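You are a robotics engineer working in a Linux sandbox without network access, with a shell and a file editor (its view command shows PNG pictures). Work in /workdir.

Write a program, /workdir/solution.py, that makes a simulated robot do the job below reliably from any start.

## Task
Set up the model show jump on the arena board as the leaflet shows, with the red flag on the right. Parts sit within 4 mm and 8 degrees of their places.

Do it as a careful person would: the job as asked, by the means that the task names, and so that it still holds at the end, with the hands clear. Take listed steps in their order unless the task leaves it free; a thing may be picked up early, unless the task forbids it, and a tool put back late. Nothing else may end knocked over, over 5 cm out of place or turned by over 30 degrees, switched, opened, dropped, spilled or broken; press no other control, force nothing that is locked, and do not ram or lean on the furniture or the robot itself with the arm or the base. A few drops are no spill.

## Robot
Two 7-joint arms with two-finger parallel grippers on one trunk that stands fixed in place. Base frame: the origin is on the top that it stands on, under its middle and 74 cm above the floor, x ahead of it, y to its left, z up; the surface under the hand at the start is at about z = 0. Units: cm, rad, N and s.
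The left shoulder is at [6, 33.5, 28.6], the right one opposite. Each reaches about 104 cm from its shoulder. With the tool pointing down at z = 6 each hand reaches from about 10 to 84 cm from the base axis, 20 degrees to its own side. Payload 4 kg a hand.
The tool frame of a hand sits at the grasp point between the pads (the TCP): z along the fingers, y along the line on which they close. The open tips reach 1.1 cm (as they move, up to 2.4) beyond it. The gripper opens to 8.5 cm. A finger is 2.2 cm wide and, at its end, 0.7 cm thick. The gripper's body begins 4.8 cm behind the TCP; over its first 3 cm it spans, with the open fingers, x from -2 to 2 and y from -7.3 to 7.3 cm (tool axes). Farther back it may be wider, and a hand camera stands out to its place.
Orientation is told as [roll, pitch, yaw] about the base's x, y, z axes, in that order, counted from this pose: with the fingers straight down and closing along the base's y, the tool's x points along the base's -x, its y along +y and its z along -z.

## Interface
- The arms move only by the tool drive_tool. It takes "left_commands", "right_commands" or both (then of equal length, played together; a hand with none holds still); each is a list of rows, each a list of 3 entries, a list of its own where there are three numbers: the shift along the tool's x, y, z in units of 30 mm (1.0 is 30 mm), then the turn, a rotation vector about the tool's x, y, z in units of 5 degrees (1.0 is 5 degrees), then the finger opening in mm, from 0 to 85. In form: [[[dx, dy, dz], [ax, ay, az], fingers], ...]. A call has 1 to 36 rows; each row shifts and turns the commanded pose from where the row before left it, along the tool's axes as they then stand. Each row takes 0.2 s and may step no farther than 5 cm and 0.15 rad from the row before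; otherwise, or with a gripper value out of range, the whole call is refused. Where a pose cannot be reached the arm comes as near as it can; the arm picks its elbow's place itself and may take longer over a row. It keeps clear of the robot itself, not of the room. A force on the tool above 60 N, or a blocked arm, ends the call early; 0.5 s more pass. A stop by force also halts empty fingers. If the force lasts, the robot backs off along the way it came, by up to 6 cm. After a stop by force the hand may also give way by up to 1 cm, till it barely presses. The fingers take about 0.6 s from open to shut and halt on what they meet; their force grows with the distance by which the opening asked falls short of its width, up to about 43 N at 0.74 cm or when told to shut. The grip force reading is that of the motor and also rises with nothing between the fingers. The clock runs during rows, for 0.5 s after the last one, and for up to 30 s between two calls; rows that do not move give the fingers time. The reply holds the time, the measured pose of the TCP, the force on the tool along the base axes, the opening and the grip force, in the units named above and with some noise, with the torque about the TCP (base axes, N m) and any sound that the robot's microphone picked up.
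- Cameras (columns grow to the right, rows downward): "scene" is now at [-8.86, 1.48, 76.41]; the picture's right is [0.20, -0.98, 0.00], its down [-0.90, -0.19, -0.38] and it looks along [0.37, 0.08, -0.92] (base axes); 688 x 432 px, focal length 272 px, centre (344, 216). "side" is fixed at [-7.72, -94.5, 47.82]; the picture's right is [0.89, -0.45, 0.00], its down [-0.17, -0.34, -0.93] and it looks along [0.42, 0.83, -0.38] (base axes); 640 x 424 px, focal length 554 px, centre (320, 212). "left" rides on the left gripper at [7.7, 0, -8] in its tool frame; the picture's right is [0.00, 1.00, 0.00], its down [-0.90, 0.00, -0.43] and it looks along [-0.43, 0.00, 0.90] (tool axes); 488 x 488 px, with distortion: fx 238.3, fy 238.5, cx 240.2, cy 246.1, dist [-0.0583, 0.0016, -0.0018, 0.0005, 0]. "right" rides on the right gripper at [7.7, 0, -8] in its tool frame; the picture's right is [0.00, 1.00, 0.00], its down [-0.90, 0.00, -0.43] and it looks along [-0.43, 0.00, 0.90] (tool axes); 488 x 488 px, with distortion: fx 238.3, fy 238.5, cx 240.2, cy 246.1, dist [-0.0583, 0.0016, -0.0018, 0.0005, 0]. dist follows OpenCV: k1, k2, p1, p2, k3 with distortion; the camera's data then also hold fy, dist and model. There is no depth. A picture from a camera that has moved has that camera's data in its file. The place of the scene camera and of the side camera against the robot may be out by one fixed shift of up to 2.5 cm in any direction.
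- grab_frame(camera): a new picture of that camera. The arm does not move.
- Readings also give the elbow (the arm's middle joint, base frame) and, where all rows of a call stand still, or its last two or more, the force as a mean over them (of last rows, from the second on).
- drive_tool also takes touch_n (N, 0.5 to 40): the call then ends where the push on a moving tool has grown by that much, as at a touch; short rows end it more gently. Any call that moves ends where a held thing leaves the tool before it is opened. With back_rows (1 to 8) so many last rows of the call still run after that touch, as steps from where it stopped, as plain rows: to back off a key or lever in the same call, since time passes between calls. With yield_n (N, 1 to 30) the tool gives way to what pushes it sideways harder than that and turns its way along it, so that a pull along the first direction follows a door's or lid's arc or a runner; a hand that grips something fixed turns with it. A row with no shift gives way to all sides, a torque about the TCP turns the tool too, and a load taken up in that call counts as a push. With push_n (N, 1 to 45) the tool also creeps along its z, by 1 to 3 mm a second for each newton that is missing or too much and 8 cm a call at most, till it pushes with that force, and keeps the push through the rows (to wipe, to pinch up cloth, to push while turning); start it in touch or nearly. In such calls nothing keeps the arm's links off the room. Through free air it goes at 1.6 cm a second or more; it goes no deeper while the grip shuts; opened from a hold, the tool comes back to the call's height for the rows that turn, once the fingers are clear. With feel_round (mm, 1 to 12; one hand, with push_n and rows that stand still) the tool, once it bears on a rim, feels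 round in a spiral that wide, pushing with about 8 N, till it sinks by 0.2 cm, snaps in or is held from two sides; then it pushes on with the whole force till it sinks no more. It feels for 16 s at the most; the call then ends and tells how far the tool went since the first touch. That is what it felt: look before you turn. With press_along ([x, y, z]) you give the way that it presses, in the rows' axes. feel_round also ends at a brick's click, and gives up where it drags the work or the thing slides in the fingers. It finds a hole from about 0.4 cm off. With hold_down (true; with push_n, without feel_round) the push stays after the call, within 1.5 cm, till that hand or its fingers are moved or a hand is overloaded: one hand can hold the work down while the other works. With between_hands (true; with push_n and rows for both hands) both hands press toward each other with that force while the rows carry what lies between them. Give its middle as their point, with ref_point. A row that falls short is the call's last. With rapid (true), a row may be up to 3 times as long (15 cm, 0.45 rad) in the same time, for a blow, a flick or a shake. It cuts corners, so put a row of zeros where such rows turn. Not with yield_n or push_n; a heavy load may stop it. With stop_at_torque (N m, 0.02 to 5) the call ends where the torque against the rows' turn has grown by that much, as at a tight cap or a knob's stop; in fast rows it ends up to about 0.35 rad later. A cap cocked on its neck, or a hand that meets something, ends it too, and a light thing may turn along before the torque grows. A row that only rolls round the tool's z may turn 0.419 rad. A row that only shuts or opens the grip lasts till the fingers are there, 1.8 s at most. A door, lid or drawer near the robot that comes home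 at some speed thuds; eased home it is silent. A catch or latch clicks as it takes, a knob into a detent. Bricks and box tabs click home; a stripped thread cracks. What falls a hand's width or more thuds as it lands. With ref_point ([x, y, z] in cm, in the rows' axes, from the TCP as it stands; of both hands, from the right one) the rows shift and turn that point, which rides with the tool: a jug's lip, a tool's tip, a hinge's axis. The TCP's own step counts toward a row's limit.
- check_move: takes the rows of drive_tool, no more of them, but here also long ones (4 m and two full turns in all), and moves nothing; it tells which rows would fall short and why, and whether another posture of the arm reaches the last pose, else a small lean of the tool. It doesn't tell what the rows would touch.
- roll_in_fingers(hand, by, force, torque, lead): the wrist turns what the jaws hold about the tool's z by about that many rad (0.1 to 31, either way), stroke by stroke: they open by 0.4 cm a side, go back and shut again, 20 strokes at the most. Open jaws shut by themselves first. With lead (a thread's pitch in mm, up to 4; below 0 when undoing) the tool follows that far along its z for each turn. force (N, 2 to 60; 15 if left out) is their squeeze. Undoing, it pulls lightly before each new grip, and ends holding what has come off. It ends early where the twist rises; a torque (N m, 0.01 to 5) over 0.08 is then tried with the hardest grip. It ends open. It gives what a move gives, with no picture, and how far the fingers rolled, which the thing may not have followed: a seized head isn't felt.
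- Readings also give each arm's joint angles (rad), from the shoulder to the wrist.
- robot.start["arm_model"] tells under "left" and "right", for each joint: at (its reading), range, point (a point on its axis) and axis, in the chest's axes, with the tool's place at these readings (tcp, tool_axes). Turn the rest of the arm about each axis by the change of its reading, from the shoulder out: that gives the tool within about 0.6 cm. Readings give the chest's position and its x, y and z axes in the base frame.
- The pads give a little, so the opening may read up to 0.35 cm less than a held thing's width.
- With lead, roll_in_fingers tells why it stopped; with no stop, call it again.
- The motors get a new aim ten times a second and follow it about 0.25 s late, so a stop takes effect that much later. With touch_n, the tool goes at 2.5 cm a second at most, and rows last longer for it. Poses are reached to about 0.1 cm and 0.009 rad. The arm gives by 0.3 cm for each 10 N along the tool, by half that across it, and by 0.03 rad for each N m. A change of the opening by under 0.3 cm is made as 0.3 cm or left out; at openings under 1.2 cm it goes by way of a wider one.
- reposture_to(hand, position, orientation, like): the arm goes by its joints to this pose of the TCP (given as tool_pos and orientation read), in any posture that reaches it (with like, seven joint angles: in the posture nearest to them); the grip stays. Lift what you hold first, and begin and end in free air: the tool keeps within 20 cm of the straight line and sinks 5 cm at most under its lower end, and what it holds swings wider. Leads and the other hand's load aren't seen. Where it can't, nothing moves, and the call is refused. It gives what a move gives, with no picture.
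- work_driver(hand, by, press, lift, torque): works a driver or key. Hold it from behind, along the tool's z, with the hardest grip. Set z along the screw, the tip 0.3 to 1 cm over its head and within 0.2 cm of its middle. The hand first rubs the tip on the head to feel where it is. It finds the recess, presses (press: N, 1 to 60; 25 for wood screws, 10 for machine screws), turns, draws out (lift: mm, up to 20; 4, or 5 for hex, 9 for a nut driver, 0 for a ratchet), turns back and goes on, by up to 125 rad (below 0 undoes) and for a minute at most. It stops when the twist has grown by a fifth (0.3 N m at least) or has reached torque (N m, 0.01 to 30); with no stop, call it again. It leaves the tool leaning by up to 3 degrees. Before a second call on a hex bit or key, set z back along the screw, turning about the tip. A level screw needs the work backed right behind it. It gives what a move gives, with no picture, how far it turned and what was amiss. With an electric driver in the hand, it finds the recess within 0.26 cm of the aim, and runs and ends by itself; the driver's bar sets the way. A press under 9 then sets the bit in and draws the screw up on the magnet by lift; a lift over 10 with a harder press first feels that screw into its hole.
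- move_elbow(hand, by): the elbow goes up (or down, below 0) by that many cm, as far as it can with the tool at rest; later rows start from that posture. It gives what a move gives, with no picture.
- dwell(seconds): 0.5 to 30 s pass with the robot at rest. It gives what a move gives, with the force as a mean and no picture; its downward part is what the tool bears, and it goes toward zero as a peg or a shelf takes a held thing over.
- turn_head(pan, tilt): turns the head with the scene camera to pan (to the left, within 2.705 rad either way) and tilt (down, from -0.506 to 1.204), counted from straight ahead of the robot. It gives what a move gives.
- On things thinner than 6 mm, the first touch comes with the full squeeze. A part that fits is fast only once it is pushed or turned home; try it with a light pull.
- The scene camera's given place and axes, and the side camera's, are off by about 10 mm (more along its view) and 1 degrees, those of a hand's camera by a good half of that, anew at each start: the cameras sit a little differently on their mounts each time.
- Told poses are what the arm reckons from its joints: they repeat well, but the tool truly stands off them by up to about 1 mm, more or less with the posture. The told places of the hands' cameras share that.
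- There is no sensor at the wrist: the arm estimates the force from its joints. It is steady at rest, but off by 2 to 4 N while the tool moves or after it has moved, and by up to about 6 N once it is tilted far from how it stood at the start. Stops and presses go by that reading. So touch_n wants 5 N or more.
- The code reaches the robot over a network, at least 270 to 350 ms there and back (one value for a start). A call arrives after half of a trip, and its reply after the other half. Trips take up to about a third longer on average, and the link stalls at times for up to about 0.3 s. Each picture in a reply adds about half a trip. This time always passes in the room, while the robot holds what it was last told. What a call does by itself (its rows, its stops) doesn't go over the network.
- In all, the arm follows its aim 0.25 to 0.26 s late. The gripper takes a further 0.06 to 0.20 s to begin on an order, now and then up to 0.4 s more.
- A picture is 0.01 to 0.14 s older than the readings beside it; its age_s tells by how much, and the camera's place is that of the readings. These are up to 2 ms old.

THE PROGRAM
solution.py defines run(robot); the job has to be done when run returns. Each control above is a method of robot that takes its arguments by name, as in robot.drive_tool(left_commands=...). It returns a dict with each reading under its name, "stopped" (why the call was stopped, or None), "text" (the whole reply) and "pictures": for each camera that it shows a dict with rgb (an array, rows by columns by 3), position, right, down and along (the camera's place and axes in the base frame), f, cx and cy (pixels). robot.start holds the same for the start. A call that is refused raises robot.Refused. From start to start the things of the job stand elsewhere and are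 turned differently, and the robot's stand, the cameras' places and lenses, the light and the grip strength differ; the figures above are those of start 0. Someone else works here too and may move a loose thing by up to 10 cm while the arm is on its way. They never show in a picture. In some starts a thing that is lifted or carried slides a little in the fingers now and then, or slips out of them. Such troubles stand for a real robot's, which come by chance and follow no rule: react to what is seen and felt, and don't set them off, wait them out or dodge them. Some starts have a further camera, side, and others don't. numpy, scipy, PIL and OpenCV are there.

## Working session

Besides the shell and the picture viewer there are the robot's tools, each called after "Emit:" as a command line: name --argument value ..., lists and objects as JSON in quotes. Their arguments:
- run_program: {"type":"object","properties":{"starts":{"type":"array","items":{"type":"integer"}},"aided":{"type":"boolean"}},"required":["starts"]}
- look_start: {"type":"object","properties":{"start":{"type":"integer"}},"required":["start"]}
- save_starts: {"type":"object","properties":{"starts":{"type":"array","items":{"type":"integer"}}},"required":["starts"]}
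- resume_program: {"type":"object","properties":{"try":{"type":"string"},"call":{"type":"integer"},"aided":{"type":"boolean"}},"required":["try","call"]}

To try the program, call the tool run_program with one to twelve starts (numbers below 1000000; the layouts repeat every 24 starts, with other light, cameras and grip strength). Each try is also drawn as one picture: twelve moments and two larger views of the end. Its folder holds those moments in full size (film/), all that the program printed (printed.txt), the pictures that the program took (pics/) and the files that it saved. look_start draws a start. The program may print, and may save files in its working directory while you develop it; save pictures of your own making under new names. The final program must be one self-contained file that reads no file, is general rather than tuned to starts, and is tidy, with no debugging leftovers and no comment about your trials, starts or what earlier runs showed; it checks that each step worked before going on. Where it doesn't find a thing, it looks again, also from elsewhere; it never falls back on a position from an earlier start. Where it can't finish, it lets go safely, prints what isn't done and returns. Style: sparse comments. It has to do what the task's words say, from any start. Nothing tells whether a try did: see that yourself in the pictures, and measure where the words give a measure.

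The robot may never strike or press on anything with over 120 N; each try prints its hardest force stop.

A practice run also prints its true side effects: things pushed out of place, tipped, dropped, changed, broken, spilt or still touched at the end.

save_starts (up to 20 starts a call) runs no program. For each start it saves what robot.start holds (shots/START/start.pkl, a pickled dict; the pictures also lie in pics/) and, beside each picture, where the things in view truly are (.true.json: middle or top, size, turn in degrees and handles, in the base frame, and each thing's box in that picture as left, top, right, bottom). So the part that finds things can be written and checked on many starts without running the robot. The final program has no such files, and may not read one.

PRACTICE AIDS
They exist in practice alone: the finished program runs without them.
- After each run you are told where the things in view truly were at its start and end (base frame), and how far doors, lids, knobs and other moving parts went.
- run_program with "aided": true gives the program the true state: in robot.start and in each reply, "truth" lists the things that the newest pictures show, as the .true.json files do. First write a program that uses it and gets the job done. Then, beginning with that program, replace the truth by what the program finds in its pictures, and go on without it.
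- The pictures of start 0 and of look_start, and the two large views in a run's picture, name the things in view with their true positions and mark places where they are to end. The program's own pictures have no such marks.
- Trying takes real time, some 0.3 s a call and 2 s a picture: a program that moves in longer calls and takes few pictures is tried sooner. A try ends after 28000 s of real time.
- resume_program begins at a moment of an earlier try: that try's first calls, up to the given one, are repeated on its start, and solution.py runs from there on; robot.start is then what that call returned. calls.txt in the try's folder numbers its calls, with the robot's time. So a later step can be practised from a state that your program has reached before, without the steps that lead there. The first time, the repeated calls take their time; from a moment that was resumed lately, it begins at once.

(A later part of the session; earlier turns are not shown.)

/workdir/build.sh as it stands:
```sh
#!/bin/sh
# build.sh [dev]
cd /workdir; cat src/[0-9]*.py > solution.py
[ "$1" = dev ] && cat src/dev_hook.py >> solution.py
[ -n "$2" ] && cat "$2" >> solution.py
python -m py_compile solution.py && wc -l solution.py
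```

Emit:
run_program --starts '[1500,1501,1502,1503,1504,1505,1506,1507,1508,1509,1510,1511]' --aided true

```text
start 1500: the program ran to its end; ended at 930 s after 388 calls; force stops 0; side effects: none; picture: runs/044_start1500/film.png
truly, at the start (base frame, cm): arena board middle [31.0, 2.0, 0.9], turned -90.0 degrees; short standard middle [48.4, 32.3, 6.6], turned -83.0 degrees; jump cup middle [21.6, -20.3, 0.8], turned -85.0 degrees; short standard middle [49.8, 21.2, 6.6], turned -83.0 degrees; jump cup middle [44.1, -2.7, 0.8], turned 10.0 degrees; red striped pole middle [29.6, 39.3, 1.8], turned -106.0 degrees; tall standard middle [47.8, 37.9, 8.6], turned -83.0 degrees; jump cup middle [29.7, -21.5, 0.8], turned 15.0 degrees; tall standard middle [49.1, 26.8, 8.6], turned -83.0 degrees; jump cup middle [48.4, -15.1, 0.8], turned -2.0 degrees; blue striped pole middle [34.4, 38.0, 1.8], turned -106.0 degrees; brick wall middle [20.4, -40.7, 2.5], turned -97.0 degrees; flower planter middle [47.2, 5.2, 1.6], turned 92.0 degrees; white flag middle [54.3, -27.6, 3.0], turned -41.0 degrees; flower planter middle [8.7, -4.7, 1.6], turned -128.0 degrees; red flag middle [48.4, -37.8, 3.0], turned 10.0 degrees
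truly, at the end (base frame, cm): arena board middle [31.0, 1.9, 0.9], turned -90.0 degrees; short standard middle [31.0, -11.6, 6.7], turned 90.0 degrees; jump cup middle [31.0, -10.5, 8.9], turned 90.0 degrees; short standard middle [31.1, 15.4, 6.7], turned 180.0 degrees; jump cup middle [37.3, 14.4, 11.9], turned -90.0 degrees; red striped pole middle [31.0, 1.9, 9.1], turned -90.0 degrees; tall standard middle [37.2, -11.6, 8.7], turned 89.0 degrees; jump cup middle [31.1, 14.4, 8.9], turned -90.0 degrees; tall standard middle [37.3, 15.4, 8.7], turned -180.0 degrees; jump cup middle [37.2, -10.6, 11.9], turned 90.0 degrees; blue striped pole middle [37.2, 1.8, 12.1], turned -91.0 degrees; brick wall middle [31.0, 1.9, 3.8], turned -90.0 degrees; flower planter middle [25.5, 6.9, 2.9], turned 90.0 degrees; white flag middle [37.3, 16.4, 18.4], turned 90.0 degrees; flower planter middle [25.5, -3.0, 2.9], turned -90.0 degrees; red flag middle [37.2, -12.6, 18.4], turned -90.0 degrees
Trying again: the planter has slid too far in the fingers.
The jump is set up.
sim 930 s, real 930 s, 121 pictures

start 1501: the program ran to its end; ended at 845 s after 333 calls; force stops 0; side effects: none; picture: runs/044_start1501/film.png
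truly, at the start (base frame, cm): arena board middle [31.1, -22.4, 0.9], turned -80.0 degrees; short standard middle [36.4, 12.2, 6.6], turned -72.0 degrees; jump cup middle [12.8, -22.2, 0.8], turned 44.0 degrees; short standard middle [39.9, 1.6, 6.6], turned -72.0 degrees; jump cup middle [18.4, -67.7, 0.8], turned -125.0 degrees; red striped pole middle [13.4, 7.5, 1.8], turned -72.0 degrees; tall standard middle [34.6, 17.5, 8.6], turned -72.0 degrees; jump cup middle [6.1, -48.3, 0.8], turned -93.0 degrees; tall standard middle [38.1, 6.9, 8.6], turned -72.0 degrees; jump cup middle [29.3, -56.1, 0.8], turned -135.0 degrees; blue striped pole middle [18.2, 9.0, 1.8], turned -72.0 degrees; brick wall middle [17.5, -42.6, 2.5], turned 180.0 degrees; flower planter middle [6.2, -63.0, 1.6], turned 144.0 degrees; white flag middle [38.0, -45.4, 3.0], turned -64.0 degrees; flower planter middle [40.8, -63.4, 1.6], turned 74.0 degrees; red flag middle [32.3, -43.9, 3.0], turned 145.0 degrees
truly, at the end (base frame, cm): arena board middle [31.3, -22.4, 0.9], turned -81.0 degrees; short standard middle [33.4, -35.7, 6.7], turned -80.0 degrees; jump cup middle [29.2, -10.1, 8.9], turned -81.0 degrees; short standard middle [29.1, -9.0, 6.7], turned -171.0 degrees; jump cup middle [33.3, -34.6, 8.9], turned 100.0 degrees; red striped pole middle [31.2, -22.4, 9.1], turned -80.0 degrees; tall standard middle [39.5, -34.7, 8.7], turned -81.0 degrees; jump cup middle [39.4, -33.7, 11.9], turned 99.0 degrees; tall standard middle [35.2, -8.1, 8.7], turned -81.0 degrees; jump cup middle [35.4, -9.1, 11.9], turned -81.0 degrees; blue striped pole middle [37.4, -21.4, 12.1], turned -81.0 degrees; brick wall middle [31.2, -22.4, 3.8], turned -81.0 degrees; flower planter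 middle [26.7, -28.2, 2.9], turned -81.0 degrees; white flag middle [35.1, -7.1, 18.4], turned 99.0 degrees; flower planter middle [25.1, -18.3, 2.9], turned -81.0 degrees; red flag middle [39.7, -35.6, 18.4], turned -80.0 degrees
The jump is set up.
sim 845 s, real 905 s, 114 pictures

start 1502: the program ran to its end; ended at 964 s after 376 calls; force stops 0; side effects: none; picture: runs/044_start1502/film.png
truly, at the start (base frame, cm): arena board middle [28.9, 23.4, 0.9], turned 87.0 degrees; short standard middle [38.7, 59.7, 6.6], turned -89.0 degrees; jump cup middle [39.7, -6.8, 0.8], turned -91.0 degrees; short standard middle [39.0, 48.5, 6.6], turned -89.0 degrees; jump cup middle [40.2, -24.8, 0.8], turned -149.0 degrees; red striped pole middle [19.2, 55.0, 1.8], turned -86.0 degrees; tall standard middle [38.6, 65.3, 8.6], turned -89.0 degrees; jump cup middle [43.2, 11.4, 0.8], turned -161.0 degrees; tall standard middle [38.8, 54.1, 8.6], turned -89.0 degrees; jump cup middle [27.6, 0.2, 0.8], turned -116.0 degrees; blue striped pole middle [24.2, 55.3, 1.8], turned -86.0 degrees; brick wall middle [17.8, -8.4, 2.5], turned 18.0 degrees; flower planter middle [35.7, -0.2, 1.6], turned -172.0 degrees; white flag middle [43.9, -2.8, 3.0], turned -94.0 degrees; flower planter middle [7.0, 7.1, 1.6], turned 61.0 degrees; red flag middle [54.4, -2.9, 3.0], turned 118.0 degrees
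truly, at the end (base frame, cm): arena board middle [28.8, 23.5, 0.9], turned 85.0 degrees; short standard middle [30.0, 37.0, 6.7], turned -95.0 degrees; jump cup middle [27.8, 11.1, 8.9], turned 85.0 degrees; short standard middle [27.7, 10.0, 6.7], turned -95.0 degrees; jump cup middle [23.7, 36.4, 11.9], turned -95.0 degrees; red striped pole middle [28.9, 23.5, 9.1], turned 85.0 degrees; tall standard middle [23.8, 37.5, 8.7], turned -5.0 degrees; jump cup middle [29.9, 35.9, 8.9], turned -95.0 degrees; tall standard middle [21.5, 10.6, 8.7], turned -95.0 degrees; jump cup middle [21.6, 11.6, 11.9], turned 85.0 degrees; blue striped pole middle [22.7, 24.1, 12.1], turned 85.0 degrees; brick wall middle [28.9, 23.5, 3.8], turned 85.0 degrees; flower planter middle [33.9, 18.1, 2.9], turned 85.0 degrees; white flag middle [21.5, 9.6, 18.4], turned -95.0 degrees; flower planter middle [34.8, 28.0, 2.9], turned 85.0 degrees; red flag middle [23.9, 38.4, 18.4], turned 85.0 degrees
The jump is set up.
sim 964 s, real 960 s, 119 pictures

start 1503: the program ran to its end; ended at 892 s after 348 calls; force stops 0; side effects: none; picture: runs/044_start1503/film.png
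truly, at the start (base frame, cm): arena board middle [27.6, 15.3, 0.9], turned -138.0 degrees; short standard middle [57.4, 35.6, 6.6], turned -134.0 degrees; jump cup middle [38.3, 4.1, 0.8], turned 141.0 degrees; short standard middle [49.5, 27.6, 6.6], turned -134.0 degrees; jump cup middle [19.1, 27.0, 0.8], turned -136.0 degrees; red striped pole middle [43.8, 44.8, 1.8], turned -134.0 degrees; tall standard middle [61.3, 39.6, 8.6], turned -134.0 degrees; jump cup middle [-5.9, 19.9, 0.8], turned 71.0 degrees; tall standard middle [53.4, 31.6, 8.6], turned -134.0 degrees; jump cup middle [15.8, -23.2, 0.8], turned 20.0 degrees; blue striped pole middle [47.4, 41.3, 1.8], turned -134.0 degrees; brick wall middle [-3.0, -15.3, 2.5], turned -69.0 degrees; flower planter middle [35.0, -1.0, 1.6], turned -110.0 degrees; white flag middle [19.1, -5.3, 3.0], turned -36.0 degrees; flower planter middle [18.6, -16.9, 1.6], turned -77.0 degrees; red flag middle [7.7, 3.3, 3.0], turned 146.0 degrees
truly, at the end (base frame, cm): arena board middle [27.6, 15.2, 0.9], turned -139.0 degrees; short standard middle [17.5, 6.3, 6.7], turned -139.0 degrees; jump cup middle [41.1, 18.8, 11.9], turned -139.0 degrees; short standard middle [37.7, 24.2, 6.7], turned -138.0 degrees; jump cup middle [37.0, 23.4, 8.9], turned -138.0 degrees; red striped pole middle [27.6, 15.2, 9.1], turned -138.0 degrees; tall standard middle [21.6, 1.7, 8.7], turned 42.0 degrees; jump cup middle [18.3, 7.0, 8.9], turned 41.0 degrees; tall standard middle [41.8, 19.5, 8.7], turned -139.0 degrees; jump cup middle [22.4, 2.4, 11.9], turned 42.0 degrees; blue striped pole middle [31.7, 10.6, 12.1], turned -139.0 degrees; brick wall middle [27.6, 15.2, 3.8], turned 41.0 degrees; flower planter middle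 [27.8, 22.7, 2.9], turned -138.0 degrees; white flag middle [42.6, 20.2, 18.4], turned 41.0 degrees; flower planter middle [20.2, 16.1, 2.9], turned 41.0 degrees; red flag middle [20.9, 1.0, 18.4], turned -139.0 degrees
Trying again: the fingers missed the planter.
The jump is set up.
sim 892 s, real 912 s, 120 pictures

start 1504: the program ran to its end; ended at 1327 s after 525 calls; force stops 0; side effects: none; picture: runs/044_start1504/film.png
truly, at the start (base frame, cm): arena board middle [31.0, 2.0, 0.9], turned -90.0 degrees; short standard middle [46.5, 35.2, 6.6], turned -88.0 degrees; jump cup middle [20.1, -19.8, 0.8], turned -61.0 degrees; short standard middle [46.9, 24.0, 6.6], turned -88.0 degrees; jump cup middle [44.6, -5.8, 0.8], turned -56.0 degrees; red striped pole middle [24.7, 39.0, 1.8], turned -91.0 degrees; tall standard middle [46.2, 40.8, 8.6], turned -88.0 degrees; jump cup middle [41.3, -37.2, 0.8], turned 103.0 degrees; tall standard middle [46.7, 29.6, 8.6], turned -88.0 degrees; jump cup middle [31.5, -33.7, 0.8], turned -86.0 degrees; blue striped pole middle [29.7, 39.0, 1.8], turned -91.0 degrees; brick wall middle [24.5, -47.5, 2.5], turned 117.0 degrees; flower planter middle [16.9, -13.0, 1.6], turned -160.0 degrees; white flag middle [43.2, -12.1, 3.0], turned -80.0 degrees; flower planter middle [48.4, -18.9, 1.6], turned -99.0 degrees; red flag middle [58.2, -29.7, 3.0], turned 46.0 degrees
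truly, at the end (base frame, cm): arena board middle [31.2, 1.9, 0.9], turned -90.0 degrees; short standard middle [31.1, -11.5, 6.7], turned -90.0 degrees; jump cup middle [31.2, -10.5, 8.9], turned 90.0 degrees; short standard middle [31.2, 15.5, 6.7], turned 180.0 degrees; jump cup middle [37.4, 14.4, 11.9], turned -90.0 degrees; red striped pole middle [31.2, 2.0, 9.1], turned -90.0 degrees; tall standard middle [37.3, -11.6, 8.7], turned 0.0 degrees; jump cup middle [37.3, -10.5, 11.9], turned 90.0 degrees; tall standard middle [37.4, 15.4, 8.7], turned -90.0 degrees; jump cup middle [31.1, 14.4, 8.9], turned -90.0 degrees; blue striped pole middle [37.3, 1.9, 12.1], turned -90.0 degrees; brick wall middle [31.2, 2.0, 3.8], turned 90.0 degrees; flower planter middle [25.7, 6.9, 2.9], turned -90.0 degrees; white flag middle [37.4, 16.4, 18.4], turned 90.0 degrees; flower planter middle [25.7, -3.1, 2.9], turned -90.0 degrees; red flag middle [37.3, -12.5, 18.4], turned -90.0 degrees
The jump is set up.
sim 1327 s, real 1307 s, 174 pictures

start 1505: the program ran to its end; ended at 831 s after 323 calls; force stops 0; side effects: none; picture: runs/044_start1505/film.png
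truly, at the start (base frame, cm): arena board middle [29.2, 18.1, 0.9], turned -92.0 degrees; short standard middle [38.4, 51.2, 6.6], turned -87.0 degrees; jump cup middle [46.2, 21.4, 0.8], turned -127.0 degrees; short standard middle [39.0, 40.0, 6.6], turned -87.0 degrees; jump cup middle [12.3, 4.9, 0.8], turned -14.0 degrees; red striped pole middle [19.4, 52.1, 1.8], turned -80.0 degrees; tall standard middle [38.1, 56.8, 8.6], turned -87.0 degrees; jump cup middle [46.8, 7.5, 0.8], turned 137.0 degrees; tall standard middle [38.7, 45.6, 8.6], turned -87.0 degrees; jump cup middle [32.0, -5.8, 0.8], turned -75.0 degrees; blue striped pole middle [24.3, 53.0, 1.8], turned -80.0 degrees; brick wall middle [23.0, -16.7, 2.5], turned -84.0 degrees; flower planter middle [32.1, -17.5, 1.6], turned -7.0 degrees; white flag middle [47.1, -8.9, 3.0], turned 75.0 degrees; flower planter middle [13.5, -12.3, 1.6], turned 112.0 degrees; red flag middle [39.8, -17.3, 3.0], turned 139.0 degrees
truly, at the end (base frame, cm): arena board middle [29.3, 18.2, 0.9], turned -92.0 degrees; short standard middle [29.9, 31.7, 6.7], turned 178.0 degrees; jump cup middle [36.0, 30.4, 11.9], turned -93.0 degrees; short standard middle [28.7, 4.7, 6.7], turned -93.0 degrees; jump cup middle [29.9, 30.6, 8.9], turned -92.0 degrees; red striped pole middle [29.3, 18.2, 9.1], turned 88.0 degrees; tall standard middle [34.9, 4.4, 8.7], turned -93.0 degrees; jump cup middle [35.0, 5.5, 11.9], turned 87.0 degrees; tall standard middle [36.1, 31.4, 8.7], turned 178.0 degrees; jump cup middle [28.8, 5.7, 8.9], turned 87.0 degrees; blue striped pole middle [35.5, 17.8, 12.1], turned -92.0 degrees; brick wall middle [29.2, 18.2, 3.8], turned 88.0 degrees; flower planter middle [24.0, 23.4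, 2.9], turned -93.0 degrees; white flag middle [36.1, 32.4, 18.4], turned 88.0 degrees; flower planter middle [23.6, 13.4, 2.9], turned -92.0 degrees; red flag middle [34.9, 3.4, 18.4], turned -92.0 degrees
Trying again: the fingers missed the planter.
The jump is set up.
sim 831 s, real 833 s, 106 pictures

start 1506: the program ran to its end; ended at 928 s after 363 calls; force stops 0; side effects: none; picture: runs/044_start1506/film.png
truly, at the start (base frame, cm): arena board middle [28.9, 22.2, 0.9], turned -1.0 degrees; short standard middle [37.5, 49.9, 6.6], turned -91.0 degrees; jump cup middle [41.8, -28.0, 0.8], turned -115.0 degrees; short standard middle [37.3, 38.7, 6.6], turned -91.0 degrees; jump cup middle [20.4, -17.6, 0.8], turned -35.0 degrees; red striped pole middle [21.7, 50.7, 1.8], turned -99.0 degrees; tall standard middle [37.6, 55.5, 8.6], turned -91.0 degrees; jump cup middle [15.1, -3.5, 0.8], turned -102.0 degrees; tall standard middle [37.4, 44.3, 8.6], turned -91.0 degrees; jump cup middle [30.5, -27.0, 0.8], turned -45.0 degrees; blue striped pole middle [26.6, 49.9, 1.8], turned -99.0 degrees; brick wall middle [30.5, -2.9, 2.5], turned -119.0 degrees; flower planter middle [50.7, -19.8, 1.6], turned -88.0 degrees; white flag middle [44.9, -1.5, 3.0], turned -37.0 degrees; flower planter middle [45.7, 8.0, 1.6], turned 95.0 degrees; red flag middle [52.1, -11.3, 3.0], turned -60.0 degrees
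truly, at the end (base frame, cm): arena board middle [29.0, 22.2, 0.9], turned -2.0 degrees; short standard middle [15.5, 22.7, 6.7], turned -92.0 degrees; jump cup middle [16.6, 22.7, 8.9], turned -2.0 degrees; short standard middle [42.5, 21.7, 6.7], turned -92.0 degrees; jump cup middle [41.7, 28.0, 11.9], turned 178.0 degrees; red striped pole middle [29.1, 22.1, 9.1], turned 178.0 degrees; tall standard middle [15.8, 28.8, 8.7], turned 88.0 degrees; jump cup middle [41.5, 21.7, 8.9], turned 178.0 degrees; tall standard middle [42.7, 27.9, 8.7], turned -92.0 degrees; jump cup middle [16.8, 28.8, 11.9], turned -2.0 degrees; blue striped pole middle [29.3, 28.4, 12.1], turned 178.0 degrees; brick wall middle [29.0, 22.2, 3.8], turned 178.0 degrees; flower planter middle [23.9, 16.8, 2.9], turned -2.0 degrees; white flag middle [14.8, 28.9, 18.4], turned 178.0 degrees; flower planter middle [33.8, 16.5, 2.9], turned 178.0 degrees; red flag middle [43.7, 27.9, 18.4], turned -2.0 degrees
The jump is set up.
sim 928 s, real 946 s, 112 pictures

start 1507: the program ran to its end; ended at 896 s after 363 calls; force stops 0; side effects: none; picture: runs/044_start1507/film.png
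truly, at the start (base frame, cm): arena board middle [25.2, 15.6, 0.9], turned 94.0 degrees; short standard middle [34.9, 49.9, 6.6], turned -75.0 degrees; jump cup middle [9.4, -13.3, 0.8], turned 130.0 degrees; short standard middle [37.8, 39.1, 6.6], turned -75.0 degrees; jump cup middle [42.9, 20.6, 0.8], turned 98.0 degrees; red striped pole middle [21.5, 53.6, 1.8], turned -88.0 degrees; tall standard middle [33.4, 55.3, 8.6], turned -75.0 degrees; jump cup middle [23.4, -29.8, 0.8], turned 142.0 degrees; tall standard middle [36.3, 44.5, 8.6], turned -75.0 degrees; jump cup middle [24.0, -7.4, 0.8], turned -158.0 degrees; blue striped pole middle [26.5, 53.8, 1.8], turned -88.0 degrees; brick wall middle [35.4, -17.7, 2.5], turned 36.0 degrees; flower planter middle [43.0, 4.3, 1.6], turned 78.0 degrees; white flag middle [35.4, -4.5, 3.0], turned -5.0 degrees; flower planter middle [3.2, 10.4, 1.6], turned 111.0 degrees; red flag middle [41.6, -4.4, 3.0], turned 124.0 degrees
truly, at the end (base frame, cm): arena board middle [25.1, 15.7, 0.9], turned 94.0 degrees; short standard middle [24.2, 29.1, 6.7], turned -176.0 degrees; jump cup middle [26.0, 3.2, 8.9], turned 94.0 degrees; short standard middle [26.0, 2.2, 6.7], turned -86.0 degrees; jump cup middle [24.3, 28.1, 8.9], turned -86.0 degrees; red striped pole middle [25.1, 15.6, 9.1], turned 94.0 degrees; tall standard middle [18.0, 28.7, 8.7], turned 4.0 degrees; jump cup middle [18.0, 27.7, 11.9], turned -86.0 degrees; tall standard middle [19.8, 1.8, 8.7], turned -86.0 degrees; jump cup middle [19.7, 2.8, 11.9], turned 94.0 degrees; blue striped pole middle [18.9, 15.2, 12.1], turned 94.0 degrees; brick wall middle [25.1, 15.6, 3.8], turned 94.0 degrees; flower planter middle [30.9, 11.0, 2.9], turned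 94.0 degrees; white flag middle [19.9, 0.8, 18.4], turned -86.0 degrees; flower planter middle [30.2, 21.0, 2.9], turned -86.0 degrees; red flag middle [17.9, 29.7, 18.4], turned 94.0 degrees
The jump is set up.
sim 896 s, real 933 s, 120 pictures

start 1508: the program ran to its end; ended at 817 s after 327 calls; force stops 0; side effects: none; picture: runs/044_start1508/film.png
truly, at the start (base frame, cm): arena board middle [27.0, 22.6, 0.9], turned 93.0 degrees; short standard middle [42.7, 57.5, 6.6], turned -84.0 degrees; jump cup middle [10.3, -8.9, 0.8], turned 117.0 degrees; short standard middle [44.0, 46.3, 6.6], turned -84.0 degrees; jump cup middle [29.4, -9.8, 0.8], turned 16.0 degrees; red striped pole middle [23.1, 55.8, 1.8], turned -118.0 degrees; tall standard middle [42.1, 63.0, 8.6], turned -84.0 degrees; jump cup middle [26.3, -26.5, 0.8], turned -175.0 degrees; tall standard middle [43.4, 51.9, 8.6], turned -84.0 degrees; jump cup middle [43.9, -20.0, 0.8], turned 59.0 degrees; blue striped pole middle [27.5, 53.5, 1.8], turned -118.0 degrees; brick wall middle [23.9, -9.3, 2.5], turned 92.0 degrees; flower planter middle [31.1, -18.0, 1.6], turned -25.0 degrees; white flag middle [29.4, 1.6, 3.0], turned 103.0 degrees; flower planter middle [44.2, 3.4, 1.6], turned -159.0 degrees; red flag middle [40.3, -10.7, 3.0], turned 121.0 degrees
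truly, at the end (base frame, cm): arena board middle [27.0, 22.6, 0.9], turned 93.0 degrees; short standard middle [26.2, 36.1, 6.7], turned 4.0 degrees; jump cup middle [21.6, 9.8, 11.9], turned 93.0 degrees; short standard middle [27.8, 9.1, 6.7], turned 94.0 degrees; jump cup middle [27.8, 10.2, 8.9], turned 93.0 degrees; red striped pole middle [27.1, 22.6, 9.1], turned -87.0 degrees; tall standard middle [20.0, 35.8, 8.7], turned 3.0 degrees; jump cup middle [20.1, 34.7, 11.9], turned -87.0 degrees; tall standard middle [21.6, 8.8, 8.7], turned -177.0 degrees; jump cup middle [26.3, 35.1, 8.9], turned -86.0 degrees; blue striped pole middle [20.8, 22.3, 12.1], turned 94.0 degrees; brick wall middle [27.0, 22.7, 3.8], turned -86.0 degrees; flower planter middle [32.2, 27.9, 2.9], turned -87.0 degrees; white flag middle [21.6, 7.8, 18.4], turned -86.0 degrees; flower planter middle [32.8, 18.0, 2.9], turned 94.0 degrees; red flag middle [19.9, 36.7, 18.4], turned 93.0 degrees
The jump is set up.
sim 816 s, real 843 s, 105 pictures

start 1509: the program ran to its end; ended at 829 s after 313 calls; force stops 0; side effects: none; picture: runs/044_start1509/film.png
truly, at the start (base frame, cm): arena board middle [29.1, -1.6, 0.9], turned -90.0 degrees; short standard middle [44.0, 32.2, 6.6], turned -85.0 degrees; jump cup middle [42.2, 2.2, 0.8], turned 69.0 degrees; short standard middle [45.1, 21.1, 6.6], turned -85.0 degrees; jump cup middle [37.7, -31.1, 0.8], turned -106.0 degrees; red striped pole middle [25.4, 34.7, 1.8], turned -81.0 degrees; tall standard middle [43.5, 37.8, 8.6], turned -85.0 degrees; jump cup middle [48.0, -32.0, 0.8], turned 65.0 degrees; tall standard middle [44.6, 26.6, 8.6], turned -85.0 degrees; jump cup middle [16.2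, -26.2, 0.8], turned 109.0 degrees; blue striped pole middle [30.4, 35.4, 1.8], turned -81.0 degrees; brick wall middle [26.4, -30.1, 2.5], turned 66.0 degrees; flower planter middle [49.3, -10.3, 1.6], turned -47.0 degrees; white flag middle [44.0, -25.9, 3.0], turned -39.0 degrees; flower planter middle [32.7, -44.4, 1.6], turned 81.0 degrees; red flag middle [60.2, -35.2, 3.0], turned 40.0 degrees
truly, at the end (base frame, cm): arena board middle [29.1, -1.6, 0.9], turned -90.0 degrees; short standard middle [29.2, -15.1, 6.7], turned -90.0 degrees; jump cup middle [35.2, 10.9, 11.9], turned -90.0 degrees; short standard middle [29.0, 11.9, 6.7], turned -180.0 degrees; jump cup middle [35.4, -14.0, 11.9], turned 91.0 degrees; red striped pole middle [29.1, -1.5, 9.1], turned 90.0 degrees; tall standard middle [35.4, -15.1, 8.7], turned -90.0 degrees; jump cup middle [29.2, -14.1, 8.9], turned 90.0 degrees; tall standard middle [35.2, 11.9, 8.7], turned -90.0 degrees; jump cup middle [29.0, 10.8, 8.9], turned -90.0 degrees; blue striped pole middle [35.3, -1.7, 12.1], turned 90.0 degrees; brick wall middle [29.1, -1.6, 3.8], turned -90.0 degrees; flower planter middle [23.6, -6.6, 2.9], turned -90.0 degrees; white flag middle [35.2, 12.9, 18.4], turned 90.0 degrees; flower planter middle [23.6, 3.4, 2.9], turned -90.0 degrees; red flag middle [35.4, -16.0, 18.4], turned -90.0 degrees
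The jump is set up.
sim 829 s, real 809 s, 101 pictures

start 1510: the program ran to its end; ended at 909 s after 338 calls; force stops 0; side effects: none; picture: runs/044_start1510/film.png
truly, at the start (base frame, cm): arena board middle [21.6, 17.5, 0.9], turned -90.0 degrees; short standard middle [35.8, 51.4, 6.6], turned -98.0 degrees; jump cup middle [33.6, -10.1, 0.8], turned 79.0 degrees; short standard middle [34.3, 40.3, 6.6], turned -98.0 degrees; jump cup middle [24.4, -17.0, 0.8], turned -60.0 degrees; red striped pole middle [12.9, 53.7, 1.8], turned -100.0 degrees; tall standard middle [36.6, 56.9, 8.6], turned -98.0 degrees; jump cup middle [6.5, 11.8, 0.8], turned -58.0 degrees; tall standard middle [35.1, 45.8, 8.6], turned -98.0 degrees; jump cup middle [25.9, -26.6, 0.8], turned -19.0 degrees; blue striped pole middle [17.8, 52.8, 1.8], turned -100.0 degrees; brick wall middle [8.3, -17.5, 2.5], turned -106.0 degrees; flower planter middle [36.0, 8.1, 1.6], turned -97.0 degrees; white flag middle [34.6, -0.5, 3.0], turned -26.0 degrees; flower planter middle [20.7, -4.6, 1.6], turned 62.0 degrees; red flag middle [45.1, -19.0, 3.0], turned -20.0 degrees
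truly, at the end (base frame, cm): arena board middle [21.6, 17.5, 0.9], turned -90.0 degrees; short standard middle [21.7, 31.1, 6.7], turned 90.0 degrees; jump cup middle [27.8, 5.1, 11.9], turned 90.0 degrees; short standard middle [21.6, 4.0, 6.7], turned -90.0 degrees; jump cup middle [21.7, 5.1, 8.9], turned 90.0 degrees; red striped pole middle [21.7, 17.5, 9.1], turned 90.0 degrees; tall standard middle [27.8, 4.0, 8.7], turned 180.0 degrees; jump cup middle [21.7, 30.0, 8.9], turned -90.0 degrees; tall standard middle [27.9, 31.0, 8.7], turned -90.0 degrees; jump cup middle [27.8, 30.0, 11.9], turned -90.0 degrees; blue striped pole middle [27.8, 17.4, 12.1], turned 90.0 degrees; brick wall middle [21.7, 17.6, 3.8], turned 90.0 degrees; flower planter middle [16.2, 22.5, 2.9], turned -90.0 degrees; white flag middle [27.8, 32.0, 18.4], turned 90.0 degrees; flower planter middle [16.2, 12.5, 2.9], turned 90.0 degrees; red flag middle [27.8, 3.0, 18.4], turned -90.0 degrees
The jump is set up.
sim 909 s, real 920 s, 115 pictures

start 1511: the program ran to its end; ended at 837 s after 339 calls; force stops 0; side effects: none; picture: runs/044_start1511/film.png
truly, at the start (base frame, cm): arena board middle [33.2, 14.1, 0.9], turned -141.0 degrees; short standard middle [65.7, 31.3, 6.6], turned -152.0 degrees; jump cup middle [11.6, -11.2, 0.8], turned -109.0 degrees; short standard middle [55.8, 26.0, 6.6], turned -152.0 degrees; jump cup middle [35.2, -5.4, 0.8], turned 173.0 degrees; red striped pole middle [48.2, 46.7, 1.8], turned -145.0 degrees; tall standard middle [70.6, 33.9, 8.6], turned -152.0 degrees; jump cup middle [8.8, 20.6, 0.8], turned 84.0 degrees; tall standard middle [60.7, 28.7, 8.6], turned -152.0 degrees; jump cup middle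 [19.3, -3.7, 0.8], turned -82.0 degrees; blue striped pole middle [51.0, 42.6, 1.8], turned -145.0 degrees; brick wall middle [-6.6, -16.0, 2.5], turned -102.0 degrees; flower planter middle [21.0, -12.3, 1.6], turned 174.0 degrees; white flag middle [31.4, -18.2, 3.0], turned 179.0 degrees; flower planter middle [10.2, -3.2, 1.6], turned 62.0 degrees; red flag middle [23.9, -28.4, 3.0], turned 42.0 degrees
truly, at the end (base frame, cm): arena board middle [33.1, 14.1, 0.9], turned -142.0 degrees; short standard middle [22.6, 5.7, 6.7], turned 38.0 degrees; jump cup middle [23.4, 6.3, 8.9], turned 38.0 degrees; short standard middle [43.7, 22.5, 6.7], turned -142.0 degrees; jump cup middle [46.7, 17.0, 11.9], turned -142.0 degrees; red striped pole middle [33.1, 14.0, 9.1], turned 38.0 degrees; tall standard middle [26.4, 0.8, 8.7], turned 38.0 degrees; jump cup middle [42.9, 21.8, 8.9], turned -141.0 degrees; tall standard middle [47.6, 17.6, 8.7], turned 38.0 degrees; jump cup middle [27.3, 1.4, 11.9], turned 38.0 degrees; blue striped pole middle [37.0, 9.2, 12.1], turned -141.0 degrees; brick wall middle [33.1, 14.1, 3.8], turned -142.0 degrees; flower planter middle [33.6, 21.5, 2.9], turned -141.0 degrees; white flag middle [48.4, 18.2, 18.4], turned 38.0 degrees; flower planter middle [25.8, 15.2, 2.9], turned 38.0 degrees; red flag middle [25.7, 0.2, 18.4], turned -141.0 degrees
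The jump is set up.
sim 837 s, real 868 s, 107 pictures
```

```bash
cd /workdir && ls runs/044_start1504 && python sm.py 044 2>&1 | cut -c1-200 | tail -40; sed -n 60,159p src/40_kinds.py
```

```text
calls.txt
film
film.png
log.txt
pics
printed.txt
snaps.pkl
solution.py
295/782s white flag r w2.09 t0> -0.1 g0.77 g0.58 g0.76/153 [0.02 0.01] | low 0.57 
    313/829s The jump is set up.
    313/829s sim 829 s, real 809 s, 101 pictures
== 044_start1510
37/126s wall l w2.2 t12> 0.6 looks10 g0.74 g0.73 g0.30 g0.74/198 [0.14 0.01] | low 0.63 
55/176s planter r w6.0 t0> -0.5 g0.83 g0.79 g0.77/246 [0.39 0.10] [0.03 0.10] | low 0.77 
76/217s planter r w6.0 t0> -0.3 g0.67 g0.66 g0.62/249 [0.07 0.12] | low 0.71 
95/264s short standard l w1.4 t0> -0.3 [0.07 0.04] | low 0.90 
128/366s short standard l w1.4 t12>STAGE 4.0 looks9 g0.91 g0.90 g0.91 g0.91/185 | low 0.77 
143/416s short standard l w1.4 t24> 1.1 g0.97 g0.94 g0.97 g0.97/219 [0.14 0.06] | low 0.66 
160/456s tall standard l w1.4 t0> -0.4 g0.92 g0.91 g0.91 g0.92/159 [0.03 0.03] | low 0.70 
177/493s tall standard l w1.4 t0> -0.2 g0.91 g0.91 g0.91 g0.91/188 [0.10 0.02] | low 0.74 
194/532s cup l w4.29 t0> -0.5 g0.74 g0.72 g0.64/178 [-0.06 0.03] | low 0.73 
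211/572s cup l w4.29 t0> -0.5 g0.71 g0.72 g0.58/172 [0.01 0.05] | low 0.66 
229/620s cup l w4.29 t12> 0.7 g0.90 g0.90 g0.63/177 [-0.08 0.05] | low 0.70 
248/672s cup r w4.29 t0> 0.7 g0.80 g0.80 g0.61/173 [-0.08 0.08] | low 0.55 
267/720s red pole l w1.2 t12> 0.9 g0.42 g0.85 g0.31 g0.42/234 [0.11 0.09] | low 0.66 
284/766s blue pole l w1.2 t12> 0.9 g0.97 g0.95 g0.43 g0.97/220 [0.17 0.10] | low 0.73 
302/816s red flag r w2.09 t0> -0.4 g0.64 g0.86 g0.64/178 [-0.02 0.08] | low 0.70 
320/864s white flag l w2.09 t12> 0.3 g0.62 g0.64 g0.41/203 [0.01 0.07] | low 0.65 
    338/909s The jump is set up.
    338/909s sim 909 s, real 920 s, 115 pictures
== 044_start1511
37/133s wall l w2.2 t0> -0.0 looks11 g1.00 g0.90 g1.00 g1.00/171 [0.01 0.04] | low 0.83 
58/179s planter l w6.0 t0> -0.3 g0.84 g0.83 g0.83/251 [0.37 0.08] [0.44 0.04] FEEL [0.03 0.14] | low 0.67 
87/256s planter r w6.0 t24> 1.9 g0.94 g0.94 g0.94/248 [0.48 0.04] [-0.01 0.07] | low 0.79 
109/306s short standard l w1.4 t0> -0.6 [0.13 0.03] | low 0.98 
126/342s short standard l w1.4 t0> 0.2 [0.15 0.02] | low 0.98 
149/389s tall standard l w1.4 t0> -0.4 g0.95 g0.95 g0.95 g0.95/168 [0.10 0.02] | low 0.81 
166/430s tall standard l w1.4 t12> 0.9 g0.93 g0.93 g0.92 g0.93/209 [0.10 0.05] | low 0.68 
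183/468s cup l w4.29 t0> -0.6 g0.66 g0.65 g0.66/227 [-0.01 0.09] | low 0.54 
200/508s cup l w4.29 t0> -0.4 g0.79 g0.79 g0.78/239 [0.01 0.07] | low 0.58 
217/548s cup l w4.29 t0> -0.5 g0.62 g0.62 g0.63/235 [0.01 0.05] | low 0.55 
234/589s cup l w2.18 t24> 2.2 g0.44 g0.47 g0.41/163 [-0.15 0.02] | low 0.69 
251/629s red pole l w1.2 t0> -0.3 g0.96 g0.95 g0.96 g0.97/239 [0.17 0.02] | low 0.67 
268/669s blue pole l w1.2 t0> -0.1 g0.97 g0.97 g0.96 g0.97/243 [0.15 0.05] | low 0.73 
296/729s red flag l w2.09 t0> 0.4 g0.94 g0.94 g0.94/172 [0.03 0.04] | low 0.81 
314/779s white flag l w2.09 t12> 0.7 g0.85 g0.86 g0.85/179 [-0.03 0.08] | low 0.72 
    339/837s The jump is set up.
    339/837s sim 837 s, real 868 s, 107 pictures
        return max((R @ S[:3, :3] for R in self.rests for S in self.alike), key=lambda R: R[2] @ T[2, :3])

    def resting(self, R, level):
        """Its pose when turned by R and lying on a level, with its middle over the origin."""
        return pose(np.append(-(R @ self.middle)[:2], level - (self.corners @ R[2]).min()), R)


def make_board():
    sockets = [(s * SOCKET_X, y, 0) for s in (1, -1) for y in SOCKET_Y.values()]
    lines = [outline(33, 18, BOARD_TOP), outline(18.16, 2.36, BOARD_TOP)]
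    lines += [outline(2.09, 2.09, BOARD_TOP) + at for at in sockets]
    lines += [outline(6.16, 2.36, BOARD_TOP) + (s * PLANTER_X, PLANTER_Y, 0) for s in (1, -1)]
    solid = box(33, 18, (0, BOARD_TOP))
    return Kind('board', Shape(solid, 0.45, box(1, 1, (0.5, 1)), np.vstack(lines)),
                [('bench', box(39, 24, (0, BOARD_TOP))), ('board', solid)], 3.0)


def make_leaflet():
    upright = pose(R=spin(X * rad(60)))
    sheet = box(42.3, (0, 30.3), (-0.3, 0)).at(upright)
    shape = Shape(sheet, 1.0, box(1, 1, 0.1).at(pose(sheet.c[0], sheet.R[0])), place(upright, outline(42.3, (0, 30.3), 0)))
    return Kind('leaflet', shape, [('white', sheet)], 10.0, bulk=sheet + box(42.3, (0, 17), (0, 0.5)))


def make_wall():
    solid = box(18, 2.2, (0, 5))
    grips = [grip((x, 0, 3.4), Y, 2.2, 0.9, 0.12 * abs(x)) for x in (0, 3, -3, 6, -6)]
    grips += [grip((x, 0, 2.5), Z, 5.0, 0.8, 1 + 0.1 * abs(x)) for x in (0, 4, -4, 7, -7)]
    shape = Shape(solid, 0.4, lines=outline(18, 2.2, 4.8))
    return Kind('wall', shape, [('red', solid), ('white', box(19, 3, (4.7, 6)))], 0.75,
                [('white', (0, 0, 5)), ('red', (0, 0, 2.5))], UPRIGHT + ON_FACE[:1] + ON_END[:1] + OVERTURNED,
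                grips, QUARTERS[::2])


def make_planter():
    solid = box(6.04, 2.22, (0, 2.1))
    grips = [grip((0, 0, 1.3), X, 6.0, 0.5)] + [grip((x, 0, 1.3), Y, 2.2, 0.5, 0.3 + 0.5 * abs(x)) for x in (0, 2, -2)]
    return Kind('planter', Shape(solid, 0.25), [('green', solid), ('other', box(5.6, 1.8, (1.9, 3.1)))], 0.6,
                [('green', (0, 0, 1.3))], UPRIGHT + ON_FACE[:1] + ON_END[:1] + OVERTURNED,
                grips, QUARTERS[::2], bulk=solid + box(5.6, 1.8, (2, 3.1)))


def make_standard(size, colour):
    shoulder, top = SHOULDER[size], POST_TOP[size]
    solid = box(2, 2, (0, shoulder - 0.03)) + box(1.4, 1.4, (shoulder - 0.5, top - 0.2))
    panel = np.array([(1, -0.55, 2.35), (1, 0.55, 2.35), (1, 0.55, shoulder - 1.03), (1, -0.55, shoulder - 1.03)])
    lines = np.vstack([place(T, np.stack([panel, np.roll(panel, -1, 0)], 1)) for T in QUARTERS])
    panels = join([box(2.1, 1.1, (2.35, shoulder - 1)).at(T) for T in QUARTERS[:2]])
    shown = box(2, 2, (1.2, shoulder)) + box(1.4, 1.4, (shoulder - 0.5, top - 0.1))
    grips = [grip((0, 0, top - 1.9), axis, 1.4, 1.1) for axis in (X, Y)]
    grips += [grip((0, 0, z), axis, 2.0, 0.7, cost) for axis in (X, Y) for z, cost in ((shoulder - 1.6, 1.0), (1.5, 2.5))]
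    return Kind(size + ' standard', Shape(solid, 0.25, lines=lines), [('white', shown), (colour, panels)], 0.66,
                [(colour, (0, 0, shoulder / 2 + 0.7))], UPRIGHT + ON_FACE[:1], grips, QUARTERS, [RACK_FLOOR],
                bulk=solid + box(1.2, 1.2, (top - 1, top)))


def make_cup():
    sleeve = [box((0.775, 1.09), 2.18, (0, 1.6)).at(T) for T in QUARTERS]
    cradle = [box((1, 3.2), (s * 0.7, s * 0.93), (0, 1.35)) for s in (1, -1)] + [box((1, 3.2), 1.86, (0, 0.3))]
    bulk = box(2.18, 2.18, (0, 1.6)) + box((1, 3.2), 1.86, (0, 1.35))
    return Kind('cup', Shape(join(sleeve + cradle), 0.2), [('black', bulk)], 0.45, [('black', (1.0, 0, 0.8))],
                UPRIGHT + ON_FACE + ON_END + OVERTURNED,
                [grip((1.055, 0, 0.8), X, 4.29, 0.55), grip((0, 0, 0.8), Y, 2.18, 0.55, 0.2), grip((0, 0, 0.8), Z, 1.6, 0.55, 2)],
                bulk=bulk, hollows=[box(1.7, 1.7, (0.02, 1.58)), box((1, 3.18), 1.5, (0.2, 1.33))])


def make_pole(colour):
    core = box(24.5, 0.84, 0.84)
    rings = [[(x, 0.6 * np.cos(a), 0.6 * np.sin(a)), (x, 0.6 * np.cos(a + 0.4), 0.6 * np.sin(a + 0.4))]
             for x in np.arange(8) * 3.5 - 12.25 for a in np.arange(0, 6.2, 0.4)]
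    stripes = join([box(3.5, 2, 2).at(flat(x, 0)) for x in (-7, 0, 7)])
    round_ = drum(0.56, 24.5).at(pose(R=ON_END[0]))
    shape = Shape(round_, 0.4, box(1, 0.1, 0.1), rings, [((-12.25, 0, 0), (12.25, 0, 0), 0.6)])
    grips = [grip((x, 0, 0), Y, 1.2, 0.75, 0.3 * abs(x)) for x in (0, 2.5, -2.5, 5, -5, 8, -8, 11.3, -11.3)]
    return Kind(colour + ' pole', shape, [(colour, core), ('white', stripes)], 0.7,
                [(colour, (3.5, 0, 0)), (colour, (10.5, 0, 0))], UPRIGHT, grips, QUARTERS[::2], [CRADLE_FLOOR],
                bulk=box(24.5, 1.2, 1.2))


def make_flag(colour):
    cap = box(2.08, 2.08, (0, 1.69))
    hems = np.array([[(0.2, 0, 5.98), (3.0, 0, 4.88)], [(0.2, 0, 3.85), (3.0, 0, 4.88)]])
    cloth = [box((0, x), 0.18, (3.78 + 0.37 * x, 6.06 - 0.39 * x)) for x in (0.6, 1.2, 1.8, 2.4)]
    cloth += [beam(*(hem - inward * Z), 0.26, 0.19) for hem, inward in zip(hems, (0.14, -0.14))]
    solid = join([cap, box(0.28, 0.28, (1, 6))] + cloth)
    shape = Shape(solid, 0.2, cap, np.vstack([hems + 0.1 * Y, hems - 0.1 * Y]), [((0, 0, 1.7), (0, 0, 3.8), 0.19)])
    bulk = join([cap, box(0.4, 0.4, (1, 6)), box((0, 1.5), 0.2, (3.7, 6)), box((1.5, 3), 0.2, (4.3, 5.5))])
    grips = [grip((0, 0, z), axis, 2.09, 0.6, cost + extra) for axis, cost in ((Y, 0), (X, 0.5)) for z, extra in ((0.9, 0), (0.1, 3))]
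    grips += [grip(0.85 * Z + 0.75 * T[:3, 0], Z, 1.69, 0.4, 4) for T in QUARTERS]
    return Kind(colour + ' flag', shape, [(colour, solid)], 0.55, [(colour, (0.2, 0, 1.8))],
                UPRIGHT + ON_FACE + ON_END[1:] + ON_PENNANT, grips, bulk=bulk)


BOARD, LEAFLET = make_board(), make_leaflet()
WALL, PLANTER, CUP = make_wall(), make_planter(), make_cup()
STANDARD = {'short': make_standard('short', 'red'), 'tall': make_standard('tall', 'blue')}
POLE = {'short': make_pole('red'), 'tall': make_pole('blue')}
FLAG = {1: make_flag('red'), -1: make_flag('white')}
KIT = {WALL: 1, PLANTER: 2, STANDARD['short']: 2, STANDARD['tall']: 2, CUP: 4,
       POLE['short']: 1, POLE['tall']: 1, FLAG[1]: 1, FLAG[-1]: 1}
```

View /workdir/runs/044_start1504/film.png

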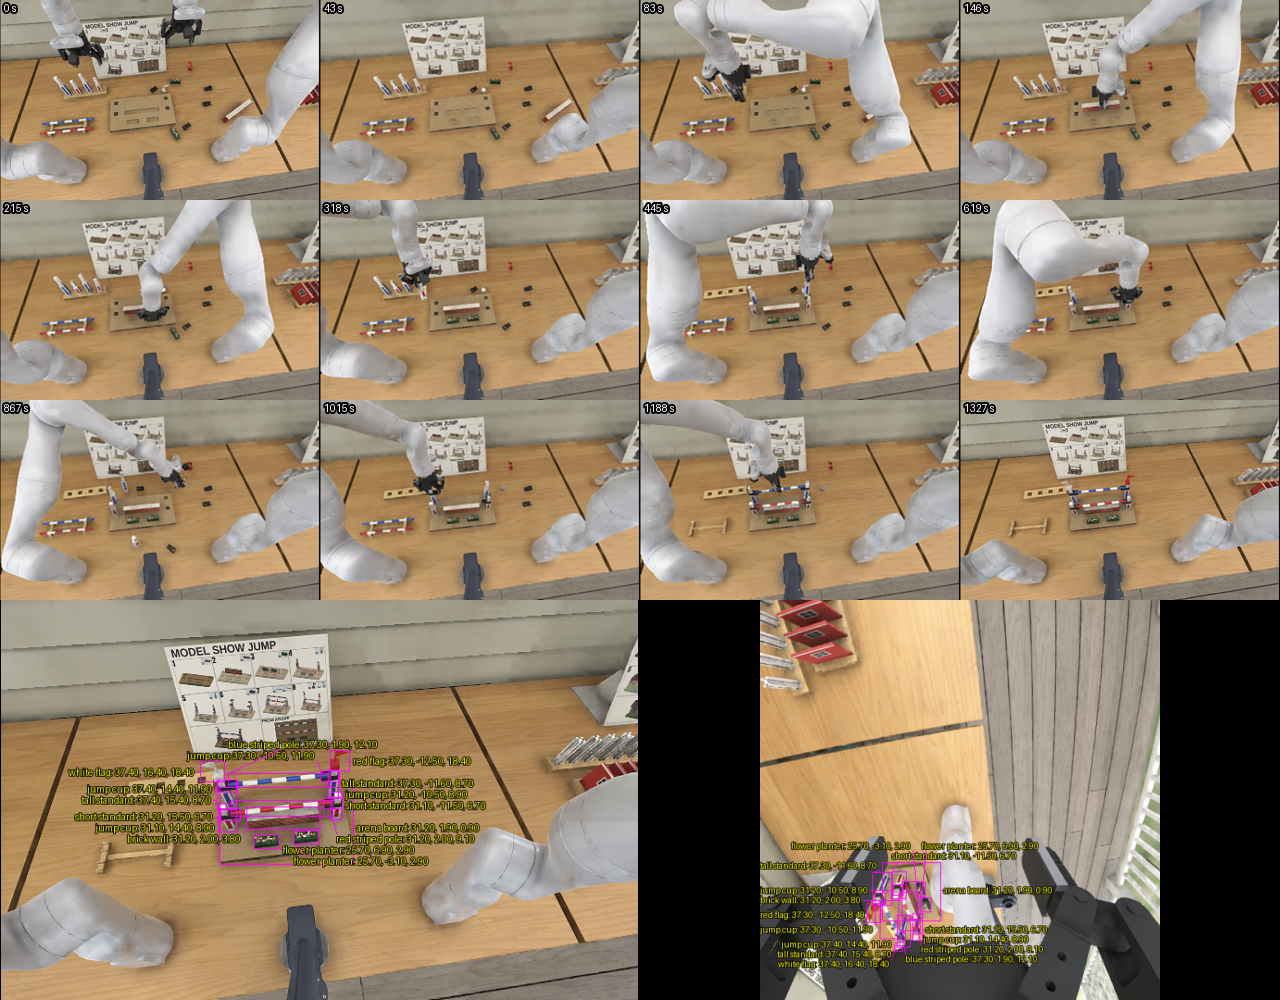

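```bash
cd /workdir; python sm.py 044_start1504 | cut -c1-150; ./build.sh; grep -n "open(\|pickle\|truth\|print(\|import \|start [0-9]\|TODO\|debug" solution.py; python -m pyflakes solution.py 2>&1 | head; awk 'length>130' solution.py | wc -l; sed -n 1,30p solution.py
```

```text
== 044_start1504
41/126s wall r w2.2 t12> 0.4 looks10 g0.75 g0.81 g0.75 g0.85/198 [0.00 0.05] | low 0.76 
58/165s planter r w6.0 t0> -0.4 g0.49 g0.49 g0.48/246 [0.35 0.09] [0.34 0.09] FEEL [0.02 0.10] | low 0.69 MOVED 0.26 0.2
82/237s planter l w6.0 t0> 0.8 g0.66 g0.62 g0.60/245 [0.41 0.05] [0.45 0.04] FEEL [0.09 0.11] | low 0.68 
105/298s short standard l w1.4 t0> -0.5 g0.95 g0.95 g0.95 g0.95/171 [0.10 0.02] | low 0.77 
127/348s short standard l w1.4 t0> -0.2 [0.09 0.01] | low 0.97 
145/390s tall standard l w1.4 t0> -0.5 g0.90 g0.91 g0.91 g0.90/166 [0.04 0.04] | low 0.85 
162/426s tall standard l w1.4 t0> -0.0 g0.97 g0.97 g0.96 g0.97/177 [0.03 0.02] | low 0.85 
179/464s cup l w4.29 t0> -0.5 g0.60 g0.61 g0.61/186 [-0.09 0.05] | low 0.64 
196/504s cup l w4.29 t0>STAGE 0.9 g0.75 g0.72 g0.72/189 | low 0.78 
214/558s cup l w4.29 t0> -0.5 g0.71 g0.71 g0.71/191 [-0.03 0.01] | low 0.57 
231/595s cup l w4.29 t0>STAGE 0.9 g0.71 g0.71 g0.72/221 | low 0.74 
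249/650s cup l w4.29 t0> -0.5 g0.82 g0.82 g0.81/189 [-0.04 0.05] | low 0.67 
265/689s cup l w4.29 t0>STAGE 0.2 g0.71 g0.70 g0.72/208 | low 0.76 
281/738s tall standard l w1.4 t0>STAGE 0.4 g0.83 g0.83 g0.83 g0.83/162 | low 0.89 
297/785s short standard l w1.4 t0>STAGE 0.3 g0.98 g0.98 g0.98 g0.98/157 | low 0.79 
316/844s white flag l w2.09 t37>STAGE 1.8 g0.97 g0.96 g0.95/173 | low 0.71 
330/883s short standard l w1.4 t0> -0.5 g0.92 g0.92 g0.92 g0.92/167 [0.05 0.03] | low 0.82 
347/917s tall standard l w1.4 t0> -0.3 g0.99 g0.98 g0.99 g0.99/159 [0.06 0.04] | low 0.90 
364/952s cup l w4.29 t0> -0.5 g0.72 g0.72 g0.73/217 [-0.02 0.06] | low 0.60 
381/989s cup l w4.29 t0> -0.5 g0.73 g0.72 g0.72/172 [-0.05 0.04] | low 0.78 
399/1031s cup r w4.29 t0> -0.4 g0.74 g0.73 g0.75/184 [-0.05 0.04] | low 0.68 
416/1068s cup r w4.29 t12> 0.7 g0.81 g0.81 g0.80/164 [-0.02 0.13] | low 0.68 
433/1108s red pole r w1.2 t12> 1.6 g0.92 g0.92 g0.92 g0.92/239 [0.14 0.15] | low 0.82 
451/1152s blue pole l w1.2 t12> 1.4 g0.98 g0.98 g0.30 g0.98/240 [0.84 0.15] [0.85 0.12] [0.86 0.25] [0.10 0.04] | low 0.77 MOVED 0.04 3.0
481/1224s red flag r w2.09 t0> -0.4 g0.88 g0.54 g0.89/144 [0.03 0.06] | low 0.80 
505/1274s white flag r w2.09 t0> 0.2 g0.78 g0.78 g0.55/154 [-0.02 0.09] | low 0.69 
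    525/1327s The jump is set up.
    525/1327s sim 1327 s, real 1307 s, 174 pictures
2522 solution.py
2:import itertools
3:from contextlib import suppress
4:from functools import cache, partial
5:from types import SimpleNamespace
7:import cv2
8:import numpy as np
9:from scipy.optimize import least_squares
10:from scipy.spatial.transform import Rotation
1694:                self.reopen(points[seen], thing.T[:3, 3], 6)
1732:    def reopen(self, points, near, radius):
1738:        self.reopen(bench_grid(5), self.lost[kind], radius)
1867:            print(f'Trying again: {trouble}.')
2498:                print(f'Trying again: {trouble}.')
2509:            print(f'While withdrawing: {trouble}.')
2518:        print(f'Stopping: {trouble}.')
2522:    print('Not done: ' + ', '.join(undone) + '.' if undone else 'The jump is set up.')
python3.13: No module named pyflakes
6
"""Builds the model show jump on the arena board, in the leaflet's order. Units: cm, rad, N."""
import itertools
from contextlib import suppress
from functools import cache, partial
from types import SimpleNamespace

import cv2
import numpy as np
from scipy.optimize import least_squares
from scipy.spatial.transform import Rotation

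X, Y, Z = np.eye(3)
DOWN = np.diag([-1.0, 1.0, -1.0])
HANDS = ('left', 'right')
CHANCE = np.random.default_rng(0)
rad = np.radians


class Trouble(Exception):
    """A step didn't work; the caller may look again and retry."""


class Halt(Exception):
    """Going on would do no good."""


class Unfound(Halt):
    """A part is nowhere to be seen."""
```

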